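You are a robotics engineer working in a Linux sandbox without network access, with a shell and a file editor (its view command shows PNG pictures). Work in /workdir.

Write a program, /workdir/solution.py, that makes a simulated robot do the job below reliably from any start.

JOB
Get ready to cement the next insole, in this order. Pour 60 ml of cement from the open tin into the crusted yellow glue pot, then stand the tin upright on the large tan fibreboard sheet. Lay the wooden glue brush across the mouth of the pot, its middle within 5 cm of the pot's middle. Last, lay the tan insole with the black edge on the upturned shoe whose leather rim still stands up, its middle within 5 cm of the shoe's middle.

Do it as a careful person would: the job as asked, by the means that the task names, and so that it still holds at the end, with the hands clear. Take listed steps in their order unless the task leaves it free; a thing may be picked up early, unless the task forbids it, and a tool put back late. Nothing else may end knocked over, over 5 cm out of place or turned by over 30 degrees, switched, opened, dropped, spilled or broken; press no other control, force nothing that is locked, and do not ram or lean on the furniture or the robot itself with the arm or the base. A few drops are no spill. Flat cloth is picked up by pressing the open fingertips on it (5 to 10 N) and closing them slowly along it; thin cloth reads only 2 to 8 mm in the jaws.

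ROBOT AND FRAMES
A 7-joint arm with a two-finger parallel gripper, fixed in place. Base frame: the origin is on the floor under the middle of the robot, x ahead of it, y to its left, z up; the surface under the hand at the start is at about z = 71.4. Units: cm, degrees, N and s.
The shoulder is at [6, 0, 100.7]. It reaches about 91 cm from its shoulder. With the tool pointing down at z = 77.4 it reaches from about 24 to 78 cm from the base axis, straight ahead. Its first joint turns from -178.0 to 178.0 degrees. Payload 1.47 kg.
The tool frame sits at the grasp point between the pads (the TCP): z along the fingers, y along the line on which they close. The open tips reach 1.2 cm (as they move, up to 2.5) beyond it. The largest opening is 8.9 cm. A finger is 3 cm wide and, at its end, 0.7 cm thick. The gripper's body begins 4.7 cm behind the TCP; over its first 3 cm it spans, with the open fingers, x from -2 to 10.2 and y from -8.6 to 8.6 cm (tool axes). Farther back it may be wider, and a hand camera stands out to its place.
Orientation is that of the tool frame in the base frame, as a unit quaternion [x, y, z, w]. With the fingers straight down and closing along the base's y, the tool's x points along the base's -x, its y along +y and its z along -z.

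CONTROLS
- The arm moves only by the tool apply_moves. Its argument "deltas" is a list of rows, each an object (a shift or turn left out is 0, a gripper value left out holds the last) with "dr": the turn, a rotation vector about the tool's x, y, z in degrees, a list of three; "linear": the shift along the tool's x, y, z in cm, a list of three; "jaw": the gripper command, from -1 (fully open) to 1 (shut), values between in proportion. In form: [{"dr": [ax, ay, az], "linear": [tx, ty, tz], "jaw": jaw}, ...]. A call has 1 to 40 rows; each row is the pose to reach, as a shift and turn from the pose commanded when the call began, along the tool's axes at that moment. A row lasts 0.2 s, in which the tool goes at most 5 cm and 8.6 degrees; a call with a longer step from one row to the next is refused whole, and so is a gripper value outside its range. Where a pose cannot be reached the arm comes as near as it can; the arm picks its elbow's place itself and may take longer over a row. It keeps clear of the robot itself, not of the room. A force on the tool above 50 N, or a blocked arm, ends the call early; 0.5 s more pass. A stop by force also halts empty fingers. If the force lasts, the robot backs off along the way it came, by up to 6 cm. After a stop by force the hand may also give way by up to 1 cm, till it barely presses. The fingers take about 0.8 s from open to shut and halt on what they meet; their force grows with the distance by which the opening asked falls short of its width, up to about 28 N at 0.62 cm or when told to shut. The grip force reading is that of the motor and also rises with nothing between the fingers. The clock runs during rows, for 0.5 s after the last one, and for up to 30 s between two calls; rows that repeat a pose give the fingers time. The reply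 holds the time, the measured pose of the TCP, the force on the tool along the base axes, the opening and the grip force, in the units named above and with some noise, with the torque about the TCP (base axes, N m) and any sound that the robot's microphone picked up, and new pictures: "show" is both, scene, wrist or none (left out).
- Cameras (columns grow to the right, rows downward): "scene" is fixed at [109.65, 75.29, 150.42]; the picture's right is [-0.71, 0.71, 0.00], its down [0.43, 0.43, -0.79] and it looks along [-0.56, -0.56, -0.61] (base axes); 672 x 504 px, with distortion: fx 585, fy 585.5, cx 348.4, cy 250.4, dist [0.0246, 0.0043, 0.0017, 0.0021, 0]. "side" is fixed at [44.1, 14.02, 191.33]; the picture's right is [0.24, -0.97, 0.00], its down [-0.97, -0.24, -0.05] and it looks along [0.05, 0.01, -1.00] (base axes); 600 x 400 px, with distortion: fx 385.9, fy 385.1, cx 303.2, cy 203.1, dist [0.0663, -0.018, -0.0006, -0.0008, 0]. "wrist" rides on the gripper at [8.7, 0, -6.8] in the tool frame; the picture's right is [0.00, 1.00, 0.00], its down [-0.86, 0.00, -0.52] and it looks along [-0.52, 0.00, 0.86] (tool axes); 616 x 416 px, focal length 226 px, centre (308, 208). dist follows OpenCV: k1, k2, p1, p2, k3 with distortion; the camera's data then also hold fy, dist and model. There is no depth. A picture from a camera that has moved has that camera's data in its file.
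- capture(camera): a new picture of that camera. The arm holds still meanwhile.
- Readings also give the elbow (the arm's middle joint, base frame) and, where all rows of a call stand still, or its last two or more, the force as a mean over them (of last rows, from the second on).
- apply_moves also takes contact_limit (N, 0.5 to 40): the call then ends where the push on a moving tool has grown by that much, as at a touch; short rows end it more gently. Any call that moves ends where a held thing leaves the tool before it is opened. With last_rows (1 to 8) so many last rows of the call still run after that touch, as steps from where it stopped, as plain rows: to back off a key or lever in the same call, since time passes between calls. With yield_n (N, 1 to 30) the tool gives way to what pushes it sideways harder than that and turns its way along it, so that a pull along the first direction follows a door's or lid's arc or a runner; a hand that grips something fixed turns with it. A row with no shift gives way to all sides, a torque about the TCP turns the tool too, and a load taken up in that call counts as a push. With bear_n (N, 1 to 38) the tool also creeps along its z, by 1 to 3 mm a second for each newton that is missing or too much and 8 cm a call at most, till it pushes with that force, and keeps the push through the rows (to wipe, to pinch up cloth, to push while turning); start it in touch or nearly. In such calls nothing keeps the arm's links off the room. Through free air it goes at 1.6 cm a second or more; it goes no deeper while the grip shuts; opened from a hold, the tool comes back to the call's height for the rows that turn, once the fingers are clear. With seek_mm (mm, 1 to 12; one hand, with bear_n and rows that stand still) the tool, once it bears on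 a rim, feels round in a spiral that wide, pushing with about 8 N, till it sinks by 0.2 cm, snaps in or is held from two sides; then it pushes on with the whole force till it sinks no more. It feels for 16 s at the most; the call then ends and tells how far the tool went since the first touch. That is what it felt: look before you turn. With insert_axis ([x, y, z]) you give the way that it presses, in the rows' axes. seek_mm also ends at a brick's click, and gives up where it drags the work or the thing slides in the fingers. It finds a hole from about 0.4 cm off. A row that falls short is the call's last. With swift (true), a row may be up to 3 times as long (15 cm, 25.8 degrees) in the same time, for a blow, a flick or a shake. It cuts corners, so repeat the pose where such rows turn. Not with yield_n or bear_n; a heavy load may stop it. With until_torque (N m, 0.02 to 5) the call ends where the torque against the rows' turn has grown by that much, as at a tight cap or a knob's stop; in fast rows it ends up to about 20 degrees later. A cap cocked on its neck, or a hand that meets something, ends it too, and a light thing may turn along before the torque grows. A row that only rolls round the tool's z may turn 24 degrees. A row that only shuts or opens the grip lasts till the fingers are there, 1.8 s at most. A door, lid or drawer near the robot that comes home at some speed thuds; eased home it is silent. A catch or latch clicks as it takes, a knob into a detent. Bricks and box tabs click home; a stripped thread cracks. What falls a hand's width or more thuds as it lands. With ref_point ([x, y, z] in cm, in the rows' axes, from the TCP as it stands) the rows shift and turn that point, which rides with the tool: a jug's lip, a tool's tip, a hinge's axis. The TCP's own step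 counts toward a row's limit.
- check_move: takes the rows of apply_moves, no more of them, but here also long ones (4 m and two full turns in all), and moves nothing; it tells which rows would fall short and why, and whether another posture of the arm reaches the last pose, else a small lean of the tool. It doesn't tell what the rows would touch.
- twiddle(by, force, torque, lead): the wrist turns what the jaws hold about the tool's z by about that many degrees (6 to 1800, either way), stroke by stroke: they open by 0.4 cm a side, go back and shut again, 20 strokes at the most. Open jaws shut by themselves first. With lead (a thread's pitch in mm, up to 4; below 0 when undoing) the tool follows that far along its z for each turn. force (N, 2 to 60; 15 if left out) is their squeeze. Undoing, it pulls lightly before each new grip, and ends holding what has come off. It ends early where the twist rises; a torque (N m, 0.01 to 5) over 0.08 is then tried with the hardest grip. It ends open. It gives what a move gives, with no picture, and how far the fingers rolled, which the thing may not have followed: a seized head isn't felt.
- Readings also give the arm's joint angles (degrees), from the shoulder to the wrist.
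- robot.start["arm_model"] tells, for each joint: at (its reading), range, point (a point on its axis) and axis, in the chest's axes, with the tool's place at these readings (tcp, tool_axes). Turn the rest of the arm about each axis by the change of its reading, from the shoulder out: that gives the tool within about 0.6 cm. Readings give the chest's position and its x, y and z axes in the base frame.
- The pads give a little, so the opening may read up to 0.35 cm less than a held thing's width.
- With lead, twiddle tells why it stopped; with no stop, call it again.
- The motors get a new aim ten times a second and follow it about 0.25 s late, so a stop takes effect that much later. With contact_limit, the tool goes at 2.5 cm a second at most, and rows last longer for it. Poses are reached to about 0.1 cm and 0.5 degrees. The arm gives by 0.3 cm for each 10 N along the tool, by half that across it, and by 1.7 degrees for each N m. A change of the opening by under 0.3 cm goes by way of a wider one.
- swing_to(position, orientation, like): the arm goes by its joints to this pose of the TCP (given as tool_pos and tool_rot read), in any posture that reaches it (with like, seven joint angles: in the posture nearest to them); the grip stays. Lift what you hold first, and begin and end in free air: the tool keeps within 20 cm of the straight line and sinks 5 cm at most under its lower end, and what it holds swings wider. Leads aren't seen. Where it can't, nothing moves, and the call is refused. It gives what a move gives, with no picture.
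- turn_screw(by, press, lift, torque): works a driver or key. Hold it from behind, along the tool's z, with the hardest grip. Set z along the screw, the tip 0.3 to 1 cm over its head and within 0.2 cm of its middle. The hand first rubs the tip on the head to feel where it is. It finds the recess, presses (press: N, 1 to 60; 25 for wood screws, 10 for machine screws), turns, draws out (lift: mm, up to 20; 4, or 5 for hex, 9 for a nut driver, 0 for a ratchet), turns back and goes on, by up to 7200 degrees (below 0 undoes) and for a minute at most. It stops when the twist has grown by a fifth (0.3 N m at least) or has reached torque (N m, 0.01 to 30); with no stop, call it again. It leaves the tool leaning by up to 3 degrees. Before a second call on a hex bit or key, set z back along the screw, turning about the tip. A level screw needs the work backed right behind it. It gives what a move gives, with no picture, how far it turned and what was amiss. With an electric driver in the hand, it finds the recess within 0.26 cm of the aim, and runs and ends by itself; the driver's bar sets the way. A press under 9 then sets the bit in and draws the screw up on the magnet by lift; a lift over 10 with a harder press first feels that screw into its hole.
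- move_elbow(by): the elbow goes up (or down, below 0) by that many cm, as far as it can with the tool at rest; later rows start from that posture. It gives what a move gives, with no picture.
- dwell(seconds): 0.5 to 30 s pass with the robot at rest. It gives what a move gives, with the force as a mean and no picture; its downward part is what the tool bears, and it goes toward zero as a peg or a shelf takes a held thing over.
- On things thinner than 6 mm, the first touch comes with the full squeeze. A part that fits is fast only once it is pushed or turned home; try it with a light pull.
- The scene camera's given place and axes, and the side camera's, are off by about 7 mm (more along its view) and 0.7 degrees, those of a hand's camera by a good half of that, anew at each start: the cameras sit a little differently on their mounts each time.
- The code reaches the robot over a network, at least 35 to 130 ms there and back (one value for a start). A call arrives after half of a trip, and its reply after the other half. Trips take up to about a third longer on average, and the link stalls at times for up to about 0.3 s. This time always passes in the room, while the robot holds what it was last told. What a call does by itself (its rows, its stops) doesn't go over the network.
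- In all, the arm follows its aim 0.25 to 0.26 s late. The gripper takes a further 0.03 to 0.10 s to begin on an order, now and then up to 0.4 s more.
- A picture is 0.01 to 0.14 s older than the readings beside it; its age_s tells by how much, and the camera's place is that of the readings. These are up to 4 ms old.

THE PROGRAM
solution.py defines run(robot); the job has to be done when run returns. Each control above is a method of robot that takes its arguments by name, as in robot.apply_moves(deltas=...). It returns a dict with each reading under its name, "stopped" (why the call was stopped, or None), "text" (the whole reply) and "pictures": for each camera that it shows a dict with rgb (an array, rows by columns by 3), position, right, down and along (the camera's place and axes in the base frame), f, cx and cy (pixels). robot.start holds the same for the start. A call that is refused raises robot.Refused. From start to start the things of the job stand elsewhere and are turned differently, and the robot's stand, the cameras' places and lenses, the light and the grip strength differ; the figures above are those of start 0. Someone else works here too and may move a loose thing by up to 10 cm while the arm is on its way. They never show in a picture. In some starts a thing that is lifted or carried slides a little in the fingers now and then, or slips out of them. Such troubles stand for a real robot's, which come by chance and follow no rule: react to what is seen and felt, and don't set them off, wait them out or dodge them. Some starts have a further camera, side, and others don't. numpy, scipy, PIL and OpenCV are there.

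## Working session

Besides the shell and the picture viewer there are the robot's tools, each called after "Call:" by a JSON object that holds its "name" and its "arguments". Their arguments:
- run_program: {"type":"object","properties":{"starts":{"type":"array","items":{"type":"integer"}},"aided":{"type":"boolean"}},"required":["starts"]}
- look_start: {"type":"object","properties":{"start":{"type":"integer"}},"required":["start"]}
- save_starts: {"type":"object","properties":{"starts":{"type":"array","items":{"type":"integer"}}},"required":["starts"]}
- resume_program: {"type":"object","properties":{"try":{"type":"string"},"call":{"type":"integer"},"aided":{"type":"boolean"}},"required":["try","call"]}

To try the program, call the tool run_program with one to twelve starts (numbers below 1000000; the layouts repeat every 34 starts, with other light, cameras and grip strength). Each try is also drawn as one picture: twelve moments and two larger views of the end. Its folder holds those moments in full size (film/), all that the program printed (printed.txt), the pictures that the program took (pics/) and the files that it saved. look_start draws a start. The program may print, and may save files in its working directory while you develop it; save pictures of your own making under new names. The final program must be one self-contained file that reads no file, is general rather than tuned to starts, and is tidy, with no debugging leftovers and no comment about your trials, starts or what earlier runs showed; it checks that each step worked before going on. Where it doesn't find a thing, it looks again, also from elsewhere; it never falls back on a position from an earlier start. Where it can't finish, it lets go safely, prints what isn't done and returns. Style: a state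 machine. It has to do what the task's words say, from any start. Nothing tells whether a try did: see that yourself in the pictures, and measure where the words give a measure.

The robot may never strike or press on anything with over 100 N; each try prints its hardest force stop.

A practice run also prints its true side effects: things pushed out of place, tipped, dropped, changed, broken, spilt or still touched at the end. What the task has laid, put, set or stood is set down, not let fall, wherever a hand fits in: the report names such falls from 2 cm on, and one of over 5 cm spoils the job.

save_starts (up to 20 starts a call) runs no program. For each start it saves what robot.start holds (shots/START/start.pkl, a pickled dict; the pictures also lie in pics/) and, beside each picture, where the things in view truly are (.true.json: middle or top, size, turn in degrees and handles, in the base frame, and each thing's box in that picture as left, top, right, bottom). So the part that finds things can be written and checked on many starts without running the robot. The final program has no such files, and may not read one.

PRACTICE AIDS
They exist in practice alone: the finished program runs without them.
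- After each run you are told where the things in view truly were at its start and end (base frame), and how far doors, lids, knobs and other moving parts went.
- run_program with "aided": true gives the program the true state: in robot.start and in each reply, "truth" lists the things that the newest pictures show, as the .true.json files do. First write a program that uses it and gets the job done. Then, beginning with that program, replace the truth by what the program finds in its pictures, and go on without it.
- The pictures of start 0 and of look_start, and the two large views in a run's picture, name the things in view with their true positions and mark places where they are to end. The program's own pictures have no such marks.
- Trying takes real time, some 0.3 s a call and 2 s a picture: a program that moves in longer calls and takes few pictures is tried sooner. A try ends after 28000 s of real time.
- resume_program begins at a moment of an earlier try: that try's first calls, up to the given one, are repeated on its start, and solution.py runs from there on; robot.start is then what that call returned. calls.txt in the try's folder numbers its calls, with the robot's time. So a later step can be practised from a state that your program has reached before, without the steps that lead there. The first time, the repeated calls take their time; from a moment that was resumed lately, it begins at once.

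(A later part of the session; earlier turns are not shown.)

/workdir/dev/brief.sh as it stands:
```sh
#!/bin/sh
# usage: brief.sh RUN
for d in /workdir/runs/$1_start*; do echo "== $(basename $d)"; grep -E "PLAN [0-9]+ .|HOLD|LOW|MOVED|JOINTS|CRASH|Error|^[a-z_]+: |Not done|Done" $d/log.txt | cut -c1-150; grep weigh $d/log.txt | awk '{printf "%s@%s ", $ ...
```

```bash
cd /workdir && ls && cat mk.sh && dev/brief.sh 026 2>&1 | head -80
```

```text
dev
mk.sh
out
pics
runs
shots
solution.py
src
start0
#!/bin/sh
cd /workdir; cat src/a_head.py src/b_arm.py src/c_vision.py src/d_job.py > solution.py
[ "$1" = dev ] && cat src/z_dev.py >> solution.py
python3 -c "exec(open('solution.py').read())" && wc -l solution.py
== 026_start315
PLAN 315 from:take_brush slip:BRUSH:8 until:take_insole
   HOLD 7.0 glue brush take_brush/take 5
take_brush: it slipped out of the fingers
   HOLD 2.3 glue brush take_brush/take 5
Done; about 0 ml were poured.

== 026_start319
PLAN 319 from:take_brush slip:BRUSH:8 slip:BRUSH:9 until:take_insole
   HOLD 2.4 glue brush take_brush/take 0
   HOLD 11.9 glue brush take_brush/take 176
take_brush: it slipped out of the fingers
   HOLD 2.1 glue brush take_brush/take 175
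   HOLD 12.3 glue brush take_brush/take 159
take_brush: it slipped out of the fingers
   HOLD 1.9 glue brush take_brush/take 164
Done; about 0 ml were poured.

== 026_start349
PLAN 349 from:take_brush slip:BRUSH:8 until:take_insole
   HOLD 2.4 glue brush take_brush/take 0
   HOLD 11.6 glue brush take_brush/take 9
take_brush: it slipped out of the fingers
   HOLD 2.1 glue brush take_brush/take 9
Done; about 0 ml were poured.

== 026_start383
PLAN 383 from:take_brush slip:BRUSH:7 until:take_insole
   HOLD 2.4 glue brush take_brush/take 0
   HOLD 11.1 glue brush take_brush/take 180
take_brush: it slipped out of the fingers
   HOLD 2.1 glue brush take_brush/take 180
Done; about 0 ml were poured.
```

```bash
cd /workdir && cat src/a_head.py src/b_arm.py
```

```text
"""Pour cement into the glue pot, stand the tin on the fibreboard sheet, lay the
brush across the pot and lay the insole on the upturned shoe.

Lengths are in cm, angles in degrees and forces in N, all in the base frame.
"""
import contextlib
import itertools
from collections import Counter
from types import SimpleNamespace as Thing

import cv2
import numpy as np
from scipy.optimize import least_squares
from scipy.spatial.distance import cdist
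from scipy.spatial.transform import Rotation

UP = np.array([0.0, 0.0, 1.0])


class Trouble(Exception):
    """A step did not work out; the message tells what was seen or felt."""


class Slipped(Trouble):
    """The thing that was being carried has left the fingers."""


# ---------------------------------------------------------------- geometry

def unit(v):
    return v / np.linalg.norm(v, axis=-1, keepdims=True)


def sin(angle):
    return np.sin(np.radians(angle))


def cos(angle):
    return np.cos(np.radians(angle))


def wrap(angle, period=360):
    return (angle + period / 2) % period - period / 2


def heading(angle):
    return np.array([cos(angle), sin(angle), 0.0])


def azimuth(v):
    return np.degrees(np.arctan2(v[1], v[0]))


def at_height(p, z):
    return np.array([p[0], p[1], z])


def apart(p, q):
    """Horizontal distance between two points."""
    return np.hypot(p[0] - q[0], p[1] - q[1])


def turn(vector):
    """Rotation matrix of a rotation vector in degrees."""
    return Rotation.from_rotvec(np.array(vector, float), degrees=True).as_matrix()


def turn_vector(matrix):
    return Rotation.from_matrix(matrix).as_rotvec(degrees=True)


def hand(camera, toward=0.0, lean=0.0):
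    """Tool axes with the camera on the side `camera` and the fingers pointing
    down, then leaned so that they point toward the azimuth `toward`."""
    down = turn(camera * UP) @ np.diag([1.0, -1.0, -1.0])
    return turn(lean * heading(toward - 90)) @ down
# --------------------------------------------------------------------- arm

FULL_OPENING = 8.87
FINGER_LENGTH = 2.5       # how far the nearly shut tips reach beyond the TCP
ARM_REACH = 64.0          # shoulder to wrist, a little short of the full stretch
WRIST_BACK, WRIST_ASIDE = 24.7, 7.6


def fingertip(opening):
    """How far the tips reach beyond the TCP; they move on a 5.5 cm link."""
    return FINGER_LENGTH - 5.5 + np.sqrt(5.5 ** 2 - (opening / 2 - 0.89) ** 2)


class Arm:
    """Moves the tool along arcs round the shoulder, which keeps the last joint
    inside its range and the elbow over the arm."""

    def __init__(self, robot):
        self.robot = robot
        start = robot.start
        self.shoulder = (np.array(start["chest position"]) + np.array(
            start["arm_model"]["point"][0]) @ np.array(start["chest axes"]))
        self.gripping = False
        self.read(start)

    def read(self, reply):
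        self.reply = reply
        self.p = np.array(reply["tool_pos"], float)
        self.R = Rotation.from_quat(reply["tool_rot"]).as_matrix()
        self.opening = reply["opening"]
        if self.gripping and (self.opening < 0.3 or "left the tool" in (reply["stopped"] or "")):
            self.gripping = False
            raise Slipped("it slipped out of the fingers")
        return reply

    def bearing(self, p):
        return azimuth(p - self.shoulder)

    def radius(self, p):
        return apart(p, self.shoulder)

    def point(self, bearing, radius, z):
        return at_height(self.shoulder + radius * heading(bearing), z)

    def reaches(self, p, R):
        way = p - WRIST_BACK * R[:, 2] - self.shoulder
        across = np.linalg.norm(np.cross(way, R[:, 2])) - WRIST_ASIDE
        return np.hypot(way @ R[:, 2], across) <= ARM_REACH

    def to_polar(self, p, R):
        """Bearing, radius, height, spin and the two leans of a pose."""
        bearing = self.bearing(p)
        local = turn(-bearing * UP) @ R
        toward, lean = azimuth(local[:, 2]), np.degrees(np.arccos(np.clip(-local[2, 2], -1, 1)))
        tip = lean * heading(toward - 90)
        spin = azimuth((turn(-tip) @ local)[:, 0])
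        return np.array([bearing, self.radius(p), p[2], spin, tip[0], tip[1]])

    def from_polar(self, q):
        bearing, radius, z, spin, *tip = q
        return self.point(bearing, radius, z), turn(bearing * UP) @ turn([*tip, 0]) @ hand(spin)

    def steps(self, poses, speed=20, rate=36):
        """Poses 0.2 s apart through the given ones, eased in and out."""
        knots = [self.to_polar(self.p, self.R)] + [self.to_polar(*pose) for pose in poses]
        fine = np.vstack([np.linspace(a, b, 12) for a, b in zip(knots, knots[1:])])
        places, axes = map(np.array, zip(*map(self.from_polar, fine)))
        shift = np.linalg.norm(np.diff(places, axis=0), axis=1)
        swing = np.linalg.norm(turn_vector(axes[1:] @ axes[:-1].transpose(0, 2, 1)), axis=1)
        cost = np.r_[0, np.cumsum(np.maximum(shift / speed, swing / rate) / 0.2 + 1e-9)]
        count = np.arange(1, int(np.ceil(cost[-1])) + 3)
        pace = np.cumsum(np.minimum(3, np.minimum(count, count[::-1])) / 3)
        marks = pace / pace[-1] * cost[-1]
        columns = [np.interp(marks, cost, column) for column in fine.T]
        return [self.from_polar(q) for q in np.transpose(columns)]

    def follow(self, poses, speed=20, rate=36, opening=None, look=False, touch=None):
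        """Go through the poses at `speed` cm/s and `rate` degrees/s at most.
        With `touch`, stop at a push of that many N and tell whether one came."""
        steps = self.steps(poses, speed, rate)
        steps += steps[-1:] * (3 if look else 0)
        while steps:
            rows = []
            for p, R in steps[:40]:
                dr = turn_vector(self.R.T @ R)
                if rows and np.linalg.norm(dr) > 165:
                    break
                rows.append({"linear": (self.R.T @ (p - self.p)).tolist(), "dr": dr.tolist()})
                if opening is not None:
                    rows[-1]["jaw"] = 1 - 2 * opening / FULL_OPENING
            steps = steps[len(rows):]
            options = {"contact_limit": touch} if touch else {}
            if look and not steps:
                options["show"] = "wrist"
            stopped = self.read(self.robot.apply_moves(deltas=rows, **options))["stopped"]
            if stopped and touch:
                return True
            if stopped:
                raise Trouble("the arm was stopped: " + stopped)
        if np.linalg.norm(self.p - poses[-1][0]) > 1.0:
            raise Trouble("the arm fell short of its aim")
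        return False

    def move(self, p, R=None, **options):
        return self.follow([(p, self.R if R is None else R)], **options)

    def set_fingers(self, opening, seconds=0.0):
        """Bring the fingers to an opening (0 grips), evenly over `seconds`."""
        self.gripping = False
        widths = np.linspace(self.opening, opening, int(seconds / 0.2) + 2)[1:].tolist()
        rows = [{"jaw": float(np.clip(1 - 2 * w / FULL_OPENING, -1, 1))} for w in widths + [opening] * 3]
        self.read(self.robot.apply_moves(deltas=rows))

    def swing(self, R):
        """Turn the tool to R where it is, into the posture with the elbow on top."""
        bearing, radius, _, spin, *_ = self.to_polar(self.p, R)
        like = [bearing, 2 * (radius - 48), 0, 190 - 1.6 * radius, 0, 70, -spin]
        self.read(self.robot.swing_to(position=self.p.tolist(), like=[float(angle) for angle in like],
                                      orientation=Rotation.from_matrix(R).as_quat().tolist()))

    def raise_elbow(self, may_swing=False):
        """Bring the elbow back over the arm when it has strayed to one side."""
        stray = abs(self.reply["joint angles"][2])
        with contextlib.suppress(self.robot.Refused):
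            if may_swing and stray > 60:
                self.swing(self.R)
            elif stray > 15:
                self.read(self.robot.move_elbow(by=20))

    def wait(self, seconds):
        return self.read(self.robot.dwell(seconds=float(seconds)))

    def weigh(self, seconds):
        """The load that hangs on the tool, as a mean over that time."""
        return -np.mean([self.wait(30)["mean force"][2] for _ in range(seconds // 30)])


def clearance(pole, p, R, opening, cargo):
    """The gap between an upright obstacle and the hand at a pose, with the points
    `cargo` (tool frame) in it."""
    points = (pole.line - p) @ R
    wide = max(opening / 2 + 4.2, 5.8)
    boxes = np.array([[-1.5, 1.5, -opening / 2 - 1.5, opening / 2 + 1.5, -3, 2.5],   # fingers
                      [-2, 2, -wide, wide, -9, -3],                                  # their links
                      [-3.8, 3.8, -5.4, 5.4, -16, -6.5],                             # body
                      [-6, 0, -2.5, 2.5, -13, -8],                                   # plug
                      [0, 10.5, -2.6, 2.6, -13, -4.7]])[:, None]                     # camera
    outside = np.maximum(np.maximum(boxes[..., 0::2] - points, points - boxes[..., 1::2]), 0)
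    wrist = np.linspace([0, 0, -16], [0, 0, -26], 6)
    return min(np.linalg.norm(outside, axis=2).min(), cdist(points, wrist).min() - 5.5,
               *(cdist(points, hull).min() for hull in cargo)) - pole.radius
```

```bash
cd /workdir && cat src/d_job.py
```

```text
# -------------------------------------------------------- looking and moving

CARRY_HEIGHT = 24.0       # of the TCP above the bench
CARRY_RADIUS = 64.0       # how far out the upright tool gets at that height


class Worker:
    """What all steps need: where things are, what is held, and safe ways to go."""

    def __init__(self, robot):
        self.robot, self.arm = robot, Arm(robot)
        self.mount, self.white, self.bench = np.zeros(6), None, None
        self.things = {}      # the latest sighting of each kind
        self.handling = None  # the kind that is being picked up, carried or set down
        self.held = None      # its pose in the tool frame, and the grasp it was taken with

    def cargo(self):
        return [self.held.kind.hull @ self.held.R.T + self.held.p] if self.held else []

    def view(self):
        return View(self.arm.reply, self.cargo()).correct(self.mount, self.white)

    def gap(self, p, R, opening=None):
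        """The room between the hand at a pose and the post or the standing tin."""
        poles = []
        for kind, heights, radius in ((POST, (0, 70), 1.7), (TIN, (-11, -3), 4.6)):
            if kind in self.things and not (kind is TIN and self.handling is TIN):
                thing = self.things[kind]
                poles.append(Thing(line=thing.p + np.arange(*heights)[:, None] * thing.R[:, 2], radius=radius))
        opening = self.arm.opening if opening is None else opening
        return min([clearance(pole, p, R, opening, self.cargo()) for pole in poles], default=np.inf)

    def go(self, *poses, **options):
        """Follow the poses, unless that leads into an obstacle."""
        limit = min(0.3, self.gap(self.arm.p, self.arm.R) - 0.2)
        if min(self.gap(*pose) for pose in self.arm.steps(poses)) < limit:
            raise Trouble("the way is not clear")
        return self.arm.follow(poses, **options)

    def travel(self, p, R, **options):
        """Go to a pose by way of the carrying height, drawn in as far as the post asks."""
        arm = self.arm
        ends = np.array([arm.to_polar(arm.p, arm.R), arm.to_polar(p, R)])
        ends[:, 2] = max(*ends[:, 2], self.bench + CARRY_HEIGHT)
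        wanted = min(4, self.gap(arm.p, arm.R) - 0.5, self.gap(p, R) - 0.5)
        for radius in np.arange(CARRY_RADIUS, 28, -3):
            ends[:, 1] = np.minimum(ends[:, 1], radius)
            poses = [*map(arm.from_polar, ends), (p, R)]
            if min(self.gap(*pose) for pose in arm.steps(poses)) > wanted:
                break
        self.go(*poses, **options)

    def leaning(self, pose, most):
        """The least lean, and pose(lean), that the arm reaches with a little to spare."""
        for lean in range(most + 1):
            p, R = pose(lean)
            if self.arm.reaches(p + UP, R):
                return lean, p, R
        raise Trouble("the place is out of reach")

    def spot(self, kind, views, reach=13, heights=None):
        """Search round a thing's last place; None unless it is seen there."""
        known = self.things[kind]
        heights = heights or [self.bench + height for height in kind.heights]
        thing = search(kind, views, grid(known.p, reach, heights))
        return thing if thing.fit >= kind.least else None

    def shift(self, kind, thing):
        """How far a sighting is from the one before, with 5 degrees as 1 cm."""
        known = self.things[kind]
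        turned = 0 if kind.round else wrap(thing.yaw - known.yaw, 180 if kind is POT else 360)
        return max(apart(thing.p, known.p), abs(turned) / 5)

    def find(self, kind):
        """See a thing again in the last picture and tell whether it is where it was.
        If not, look for it from three other places."""
        views = [self.view()]
        close, thing = self.spot(kind, views, reach=1), self.spot(kind, views)
        if close and self.shift(kind, close) < 1.5 and (not thing or close.fit > thing.fit - 0.06):
            self.things[kind] = close
            return True
        arm, views, place = self.arm, [], (thing or self.things[kind]).p
        spin = 80 if arm.to_polar(arm.p, arm.R)[3] > 0 else -80
        for aside in (-12, 0, 12):
            bearing = arm.bearing(place) + aside
            spots = [arm.point(bearing, radius, self.bench + 29)
                     for radius in np.arange(np.clip(arm.radius(place) - 14, 32, 60), 29, -3)]
            R = hand(bearing + spin)
            self.travel(next((p for p in spots if self.gap(p, R) > 4), spots[-1]), R, speed=12, look=True)
            views.append(self.view())
        thing = self.spot(kind, views, reach=30)
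        if not thing:
            raise Trouble(f"the {kind.name} is not to be seen")
        self.things[kind] = thing
        return False

    def approach(self, kind, viewpoint, **options):
        """Go to viewpoint(thing) until the thing is seen to be where it was thought."""
        for _ in range(3):
            self.travel(*viewpoint(self.things[kind]), look=True, **options)
            if self.find(kind):
                return self.things[kind]
        raise Trouble(f"the {kind.name} does not stay in one place")

    def check_unmoved(self, kind):
        """Object if the last picture, which shows only part of a thing, puts it elsewhere."""
        known, views = self.things[kind], [self.view()]
        here = refine(kind, views, known.p, known.R, kind.spread / 3, rounds=4)
        there = search(kind, views, grid(known.p, 12, [known.p[2]]))
        if apart(there.p, known.p) > 2 and there.fit > here.fit + 0.1:
            raise Trouble(f"the {kind.name} has been moved")

    def check_hold(self):
        """Measure in the last picture how the held thing sits in the fingers."""
        arm, held = self.arm, self.held
        view = View(arm.reply).correct(self.mount, self.white)
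        spread = np.array([0.1, 0.1, 0.6, 0, 0, 0] if held.kind.round else [0.7, 0.15, 0.4, 2, 3, 2])
        thing = refine(held.kind, [view], arm.p + arm.R @ held.p, arm.R @ held.R, spread, rounds=18)
        seen = thing.fit > 0.33
        if seen:
            held.p, held.R = arm.R.T @ (thing.p - arm.p), arm.R.T @ thing.R
        return seen

    def take(self, kind, grasps, opening, widths, deeper=0.0, inward=0.0):
        """Home in on a thing, grip it and lift it, `inward` cm away from the bench's
        near edge. grasps(thing) lists the poses that would do, best first; `widths`
        bounds what the fingers should read."""
        arm, self.handling = self.arm, kind

        def grasp(thing, above=0):
            for p, R in grasps(thing):
                if abs(arm.to_polar(p, R)[3]) < 150 and arm.reaches(p, R) and self.gap(p, R, opening) > 1:
                    return p + above * UP, R
            raise Trouble(f"the hand cannot get at the {kind.name}")

        for _ in range(3):
            thing = self.approach(kind, lambda thing: grasp(thing, 14), opening=FULL_OPENING)
            arm.raise_elbow(may_swing=True)
            self.go(grasp(thing, 4), opening=opening, speed=12, look=True)
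            if self.find(kind):
                break
        else:
            raise Trouble(f"the {kind.name} does not stay in one place")
        thing = self.things[kind]
        p, R = grasp(thing)
        arm.follow([(p + 3.5 * UP, R), (p + 2 * UP, R)], speed=6)
        if arm.move(p - deeper * UP, R, speed=2, touch=3):
            if arm.p[2] > p[2] + 0.6:
                raise Trouble(f"the fingers met something above the {kind.name}")
            arm.move(arm.p + 0.12 * UP)
        arm.set_fingers(0, 0.6)
        if not widths[0] < arm.opening < widths[1]:
            width = arm.opening
            arm.set_fingers(opening)
            raise Trouble(f"the fingers read {width:.1f} cm, which is not the {kind.name}")
        axes = R @ np.diag([1, -1, -1]) if kind.round else thing.R
        self.held = Thing(kind=kind, p=R.T @ (thing.p - arm.p), R=R.T @ axes, grasp=(arm.p, R), opening=opening)
        arm.gripping = True
        within = arm.p + inward * heading(arm.bearing(arm.p))
        self.go((arm.p + UP, R), (within + 6 * UP, R), (within + 11 * UP, R), speed=6, look=True)
        if not self.check_hold():
            self.put_back()
            raise Trouble(f"what was lifted does not look like the {kind.name}")

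    def set_down(self, p, R, opening, deeper):
        """Lower the held thing to a pose, or up to `deeper` below it until it is
        felt to bear; then let go and draw the fingers off."""
        arm = self.arm
        self.go((p + 2 * UP, R), speed=5)
        if not arm.move(p - deeper * UP, R, speed=1.3, touch=2.2) and deeper:
            raise Trouble(f"nothing is felt under the {self.held.kind.name}")
        arm.set_fingers(opening, 1.4)
        self.drop_hold()
        arm.move(arm.p - 5 * arm.R[:, 2], speed=5)

    def drop_hold(self):
        """Note that the hand is empty, and that the thing was last seen in it."""
        held, self.held = self.held, None
        p, R = self.arm.p + self.arm.R @ held.p, self.arm.R @ held.R
        self.things[held.kind] = Thing(p=p, R=turn(azimuth(R[:, 0]) * UP), yaw=azimuth(R[:, 0]))

    def put_back(self):
        p, R = self.held.grasp
        self.travel(p + 8 * UP, R, speed=10, rate=20)
        with contextlib.suppress(Trouble):
            self.set_down(p, R, self.held.opening, deeper=1.5)
        if self.held:
            self.set_down(p, R, self.held.opening, deeper=0)


# --------------------------------------------------------------------- job

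ML_WANTED = 60.0
NEWTON_PER_ML = 0.0089    # the cement weighs 0.9 g/ml
FASTEST_FLOW = 6.0        # ml/s; spells are timed for this, so they err on the short side
HOLDING_TILT = 65.0       # nothing runs out at this tilt
FIRST_TILT = 81.0
TILT_PER_ML = 0.1         # for each ml that is missing beyond what the last spell gave
POT_RIM = 0.3             # above the pot's frame
MOST_SETBACKS = 5         # in any one state

# Survey poses: bearing from the middle of the work, spin, outward lean, radius.
SURVEY = [(48, 0, 45, 40), (25, 50, 30, 38), (18, -20, 45, 42), (-8, 0, 50, 42),
          (-18, -55, 25, 36), (-32, 20, 40, 40), (-55, 0, 35, 40)]
TAKE_STATE = {TIN: "take_tin", BRUSH: "take_brush", INSOLE: "take_insole"}


class Job(Worker):
    """The state machine: each state is a method that returns the next one's name."""

    def __init__(self, robot):
        super().__init__(robot)
        self.setbacks = Counter()
        self.survey_views = []
        self.full_weight, self.poured, self.tilt = None, 0.0, FIRST_TILT
        self.to_do = {"pour": "pour 60 ml of cement into the pot",
                      "stand_tin": "stand the tin on the fibreboard sheet",
                      "lay_brush": "lay the brush across the pot",
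                      "lay_insole": "lay the insole on the shoe"}

    def run(self):
        state = "survey"
        while state not in ("done", "give_up"):
            try:
                state = getattr(self, state)()
            except (Trouble, self.robot.Refused) as trouble:
                print(f"{state}: {trouble}")
                state = self.recover(state, trouble)
        getattr(self, state)()

    def recover(self, state, trouble):
        """Back off and choose where to go on: the same state, or picking up again."""
        arm = self.arm
        self.setbacks[state] += 1
        with contextlib.suppress(Trouble, self.robot.Refused):
            if arm.R[2, 2] < -0.7 and self.bench and arm.p[2] < self.bench + CARRY_HEIGHT - 5:
                arm.move(arm.p - 5 * arm.R[:, 2], speed=5)
        if self.held and not arm.gripping:
            self.drop_hold()
        if self.setbacks[state] > MOST_SETBACKS:
            return "give_up"
        if state == "take_brush" and not self.held and not isinstance(trouble, Slipped):
            return "stroke_brush"
        if self.handling and not self.held:
            return TAKE_STATE[self.handling]
        return state

    def done(self):
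        print(f"Done; about {self.poured:.0f} ml were poured.")

    def give_up(self):
        with contextlib.suppress(Trouble, self.robot.Refused):
            if self.held:
                self.put_back()
        print("Not done: " + "; ".join(self.to_do.values()) + ".")

    def survey(self):
        """Look over the bench, calibrate the hand camera and find everything."""
        arm, scene = self.arm, self.robot.start["pictures"]["scene"]
        eye, gaze = np.array(scene["position"]), np.array(scene["along"])
        middle = arm.bearing(eye + gaze * (arm.shoulder[2] - 26 - eye[2]) / gaze[2])
        height = arm.shoulder[2] + 5.5
        arm.move(arm.point(arm.bearing(arm.p), min(arm.radius(arm.p), 35), height + 2))
        with contextlib.suppress(self.robot.Refused):
            arm.swing(hand(arm.bearing(arm.p)))
        aside = (0, -15, 10, -30, 25, -8)[self.setbacks["survey"]]
        for bearing, spin, lean, radius in SURVEY:
            bearing += middle + aside
            arm.move(arm.point(bearing, radius, height), hand(bearing + spin, bearing, lean),
                     opening=FULL_OPENING, look=True)
            self.survey_views.append(View(arm.reply))
        views = self.survey_views[-2 * len(SURVEY):]
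        self.mount, self.bench = calibrate(views)
        self.white = white_of(views)
        views = [view.correct(self.mount, self.white) for view in views]

        def seek(kind, centre, reach):
            places = grid(centre, reach, [self.bench + height for height in kind.heights])
            ahead = np.abs(wrap(azimuth((places - arm.shoulder).T) - middle)) < 90
            thing = search(kind, views, places[ahead & (apart(places.T, arm.shoulder) > 25)])
            if thing.fit < kind.least:
                raise Trouble(f"the {kind.name} is not to be seen")
            return thing

        for kind in (TIN, POT, SHEET, BRUSH, INSOLE, SHOE):
            self.things[kind] = self.things.get(kind) or seek(kind, arm.shoulder, 92)
        self.things[POST] = seek(POST, self.things[POT].p, 24)
        return "take_tin"

    def take_tin(self):
        """Pinch the far wall of the neck, which leaves the near lip free to pour."""
        def grasps(tin):
            bearing = self.arm.bearing(tin.p)
            return [(tin.p + 2.75 * heading(bearing + aside) + (FINGER_LENGTH - 1.92) * UP,
                     hand(bearing + aside + 90)) for aside in (0, -45, 45, -90, -135)]

        self.take(TIN, grasps, opening=2.6, widths=(0.4, 1.3))
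        if self.hangs_loose():
            return "regrip_tin"
        return "pour" if "pour" in self.to_do else "stand_tin"

    def neck_depth(self):
        """How deep the tin's neck is between the fingers in the last picture."""
        self.check_hold()
        return FINGER_LENGTH - self.held.p[2]

    def hangs_loose(self):
        """Whether the tin has slid so far that a fresh grip is worth trying."""
        return self.neck_depth() < 1.35 and self.setbacks["regrip_tin"] < MOST_SETBACKS - 1

    def regrip_tin(self):
        """Stand the tin where it was taken from, to take it with a fresh grip."""
        self.put_back()
        raise Trouble("the tin had slid down in the fingers")

    def pot_viewpoint(self, pot, back):
        bearing = self.arm.bearing(pot.p)
        radius = min(self.arm.radius(pot.p) - back, CARRY_RADIUS)
        return self.arm.point(bearing + 2, radius, self.bench + CARRY_HEIGHT), hand(bearing + 90)

    def station(self):
        """A free place on the left of the pot, and its bearing."""
        arm, pot = self.arm, self.things[POT]
        p = pot.p - 7 * heading(arm.bearing(pot.p)) + 10 * heading(arm.bearing(pot.p) + 90)
        bearing = arm.bearing(p)
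        return arm.point(bearing, min(arm.radius(p), CARRY_RADIUS), self.bench + CARRY_HEIGHT), bearing

    def pour(self):
        """Tip the tin over the pot in spells, weighing it in between."""
        arm = self.arm
        pot = self.approach(POT, lambda pot: self.pot_viewpoint(pot, 13), speed=12, rate=20)
        _, bearing = self.station()
        # Tilting far out keeps the upper arm off the vertical, where the elbow would swing round.
        station = arm.point(bearing, CARRY_RADIUS, self.bench + CARRY_HEIGHT)
        self.go((station, hand(bearing + 90)), speed=12, rate=20, look=True)
        if self.hangs_loose():
            return "regrip_tin"
        arm.raise_elbow(may_swing=True)

        def tilted(lip, way, tilt):
            R = hand(way + 90, way, tilt)
            return lip - R @ (self.held.p + [0, -3.0, 0]), R

        def over(way, tilt):
            rise = POT_RIM + 1.3 + 1.5 / sin(tilt) + max(0, 5.6 * cos(tilt) / sin(tilt))
            return tilted(pot.p + 0.5 * heading(way) + rise * UP, way, tilt)

        def merit(way):
            room = min(2.5, self.gap(*over(way, HOLDING_TILT)), self.gap(*over(way, 85)))
            return room - abs(wrap(way - pot.yaw, 180)) / 20

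        def tip(start, end, rate):
            arm.follow([over(way, tilt) for tilt in np.linspace(start, end, 5)], speed=5, rate=rate)

        way = max(arm.bearing(pot.p) + np.arange(-30, 31, 2), key=merit)
        tilting = [tilted(station - 3 * heading(bearing) - 2 * UP, bearing, tilt)
                   for tilt in (0, 20, 40, HOLDING_TILT)]
        p, R = over(way, HOLDING_TILT)
        beside = p + 3 * heading(way + 90) + 3 * UP, R
        self.go(*tilting, speed=10, rate=15)
        arm.raise_elbow()
        try:
            self.go(beside, speed=8, rate=15)
            arm.raise_elbow()
            arm.move(*beside, look=True)
            self.check_unmoved(POT)
            self.check_hold()
            while self.poured < ML_WANTED - 2.5:
                self.go(over(way, HOLDING_TILT), speed=5, look=True)
                if self.neck_depth() < 0.85:
                    return "regrip_tin"
                if self.tilt > 90:
                    raise Trouble("no more cement comes out")
                self.full_weight = self.full_weight or arm.weigh(180)
                tip(HOLDING_TILT, self.tilt, rate=6)
                arm.wait(max(0.5, (ML_WANTED - self.poured) / FASTEST_FLOW))
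                tip(self.tilt, HOLDING_TILT, rate=10)
                arm.wait(2)
                before, self.poured = self.poured, (self.full_weight - arm.weigh(120)) / NEWTON_PER_ML
                missing, given = ML_WANTED - self.poured, self.poured - before
                self.tilt += np.clip(TILT_PER_ML * (missing - given), -1, 1.5)
            del self.to_do["pour"]
        finally:
            arm.follow([beside, tilting[-1]], speed=8, rate=15)
            arm.raise_elbow()
            arm.follow(tilting[::-1], speed=10, rate=15)
        return "stand_tin"

    def stand_tin(self):
        """Turn the tin to the far side of the hand and stand it on the sheet."""
        arm = self.arm
        station, bearing = self.station()
        sheet = self.approach(SHEET, lambda _: (station, hand(bearing - 90)), speed=10, rate=25)
        bearing, radius = arm.bearing(sheet.p), arm.radius(sheet.p)
        near_edge = arm.point(bearing, radius - np.clip(radius - 74.5, 0, 2.5) - 4.5, sheet.p[2])

        def standing(lean):
            R = hand(bearing - 90, bearing, lean)
            return near_edge - R @ (self.held.p + [0, 4.5, 11]), R

        lean, p, R = self.leaning(standing, 22)
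        arm.raise_elbow()
        self.travel(p + 5 * UP - 3 * heading(bearing), R, speed=10, look=True)
        self.check_hold()
        self.check_unmoved(SHEET)
        self.set_down(*standing(lean), opening=min(2.8 + 22 * sin(lean), FULL_OPENING), deeper=1.2)
        arm.move(arm.p + 6 * UP - 6 * heading(bearing), opening=FULL_OPENING, look=True)
        self.find(TIN)
        if apart(self.things[TIN].p, sheet.p) > 5:
            raise Trouble("the tin does not stand on the sheet")
        del self.to_do["stand_tin"]
        return "take_brush"

    def brush_side(self, brush):
        """Of the two directions along the brush, the one to the arm's left."""
        left = self.arm.bearing(brush.p) + 90
        return left + wrap(brush.yaw - left, 180)

    def take_brush(self):
        """Grip the brush's middle, the fingertips just clear of what it lies on."""
        def grasps(brush):
            p = brush.p + (FINGER_LENGTH - 0.65) * UP
            return [(p, hand(self.brush_side(brush) + flip)) for flip in (0, 180)]

        self.take(BRUSH, grasps, opening=3.6, widths=(0.8, 2.9), deeper=0.5, inward=5)
        return "lay_brush"

    def stroke_brush(self):
        """Draw the fingers across just above the brush, which lays it flat should it
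        stand on its edge."""
        brush = self.things[BRUSH]
        left = self.brush_side(brush)
        R, inward = hand(left), heading(left - 90)
        ferrule = at_height(brush.p + 4.5 * heading(brush.yaw), self.bench + 1.5 + FINGER_LENGTH)
        self.travel(ferrule - 3.5 * inward + 4 * UP, R, opening=0.5)
        self.arm.follow([(ferrule - 3.5 * inward, R), (ferrule + 1.5 * inward, R)], speed=2, touch=3)
        self.arm.move(self.arm.p + 5 * UP, speed=5)
        return "take_brush"

    def lay_brush(self):
        """Lay the brush as squarely across the pot as the post allows."""
        arm = self.arm
        pot = self.approach(POT, lambda pot: self.pot_viewpoint(pot, 10), speed=15)
        self.check_hold()
        bearing = arm.bearing(pot.p)

        def lying(way, lean):
            R = hand(way, way - 90, lean)
            return pot.p + 0.7 * heading(way) + (POT_RIM + 0.7) * UP - R @ self.held.p, R

        def merit(choice):
            room = min(3, self.gap(*lying(*choice), opening=3.6)) if arm.reaches(*lying(*choice)) else -9
            return room - abs(wrap(choice[0] - pot.yaw - 90, 180)) / 40 - choice[1] / 20

        choice = max(itertools.product(bearing + np.arange(50, 131, 5), range(0, 26, 5)), key=merit)
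        p, R = lying(*choice)
        arm.raise_elbow()
        self.travel(p + 5 * UP + 3 * heading(bearing + 135), R, speed=10, look=True)
        self.check_hold()
        self.check_unmoved(POT)
        self.set_down(*lying(*choice), opening=3.6, deeper=1.2)
        radius = min(arm.radius(pot.p) - 12, CARRY_RADIUS)
        self.travel(arm.point(bearing + 3, radius, self.bench + CARRY_HEIGHT), hand(bearing + 10, bearing, 25),
                    look=True)
        self.check_lies_on(BRUSH, POT, POT_RIM + 0.7)
        del self.to_do["lay_brush"]
        return "take_insole"

    def check_lies_on(self, kind, base, rise):
        """Object unless a thing is seen on top of another, near its middle."""
        arm, middle = self.arm, self.things[base].p
        views = [self.view()]
        thing = self.spot(kind, views, reach=6, heights=[middle[2] + rise])
        if not thing:
            self.travel(*arm.from_polar(arm.to_polar(arm.p, arm.R) + [6, -4, 3, 30, 0, 0]), look=True)
            thing = self.spot(kind, [self.view()], reach=6, heights=[middle[2] + rise])
        if not thing or apart(thing.p, middle) > 4.5:
            raise Trouble(f"the {kind.name} does not lie on the middle of the {base.name}")

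    def take_insole(self):
        """Grip the insole's waist, the fingertips just below its edges."""
        def grasps(insole):
            pitch = np.degrees(np.arcsin(-insole.R[2, 0]))
            axes = turn(insole.yaw * UP) @ turn([0, pitch, 0])
            tips = insole.p + axes @ [-3.0, 0.5, -0.85]
            return [(tips + fingertip(4.6) * axes[:, 2], axes @ hand(3 + flip)) for flip in (180, 0)]

        self.take(INSOLE, grasps, opening=6.2, widths=(4.2, 5.7))
        return "lay_insole"

    def lay_insole(self):
        """Lay the insole on the shoe, toe to toe, leaning the hand as reach demands."""
        arm = self.arm

        def camera_side(shoe):
            side = shoe.yaw + azimuth(self.held.R[:, 0])
            return side if abs(wrap(side - arm.bearing(shoe.p))) < 150 else side + 180

        def viewpoint(shoe):
            radius = min(arm.radius(shoe.p) - 16, CARRY_RADIUS)
            return arm.point(arm.bearing(shoe.p) - 2, radius, shoe.p[2] + 12.5), hand(camera_side(shoe))

        shoe = self.approach(SHOE, viewpoint, speed=12, rate=25)
        self.check_hold()
        bearing = arm.bearing(shoe.p)
        outward = bearing + wrap(shoe.yaw + 90 - bearing, 180)

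        def lying(lean):
            R = hand(camera_side(shoe), outward, lean)
            height = shoe.p[2] + 0.1 + max(fingertip(4.6), self.held.p[2] + 0.5) * cos(lean) + 3.0 * sin(lean)
            return at_height(shoe.p - R @ self.held.p, height), R

        lean, p, R = self.leaning(lying, 45)
        arm.raise_elbow()
        self.go((p + 4 * UP - 3 * heading(bearing), R), speed=10, look=True)
        self.check_hold()
        self.check_unmoved(SHOE)
        self.set_down(*lying(lean), opening=5.8, deeper=0)
        self.travel(arm.point(bearing, arm.radius(shoe.p) - 12, shoe.p[2] + 13.5), hand(bearing - 35, bearing, 30),
                    opening=FULL_OPENING, look=True)
        self.check_lies_on(INSOLE, SHOE, 0.5)
        del self.to_do["lay_insole"]
        return "done"


def run(robot):
    Job(robot).run()
```

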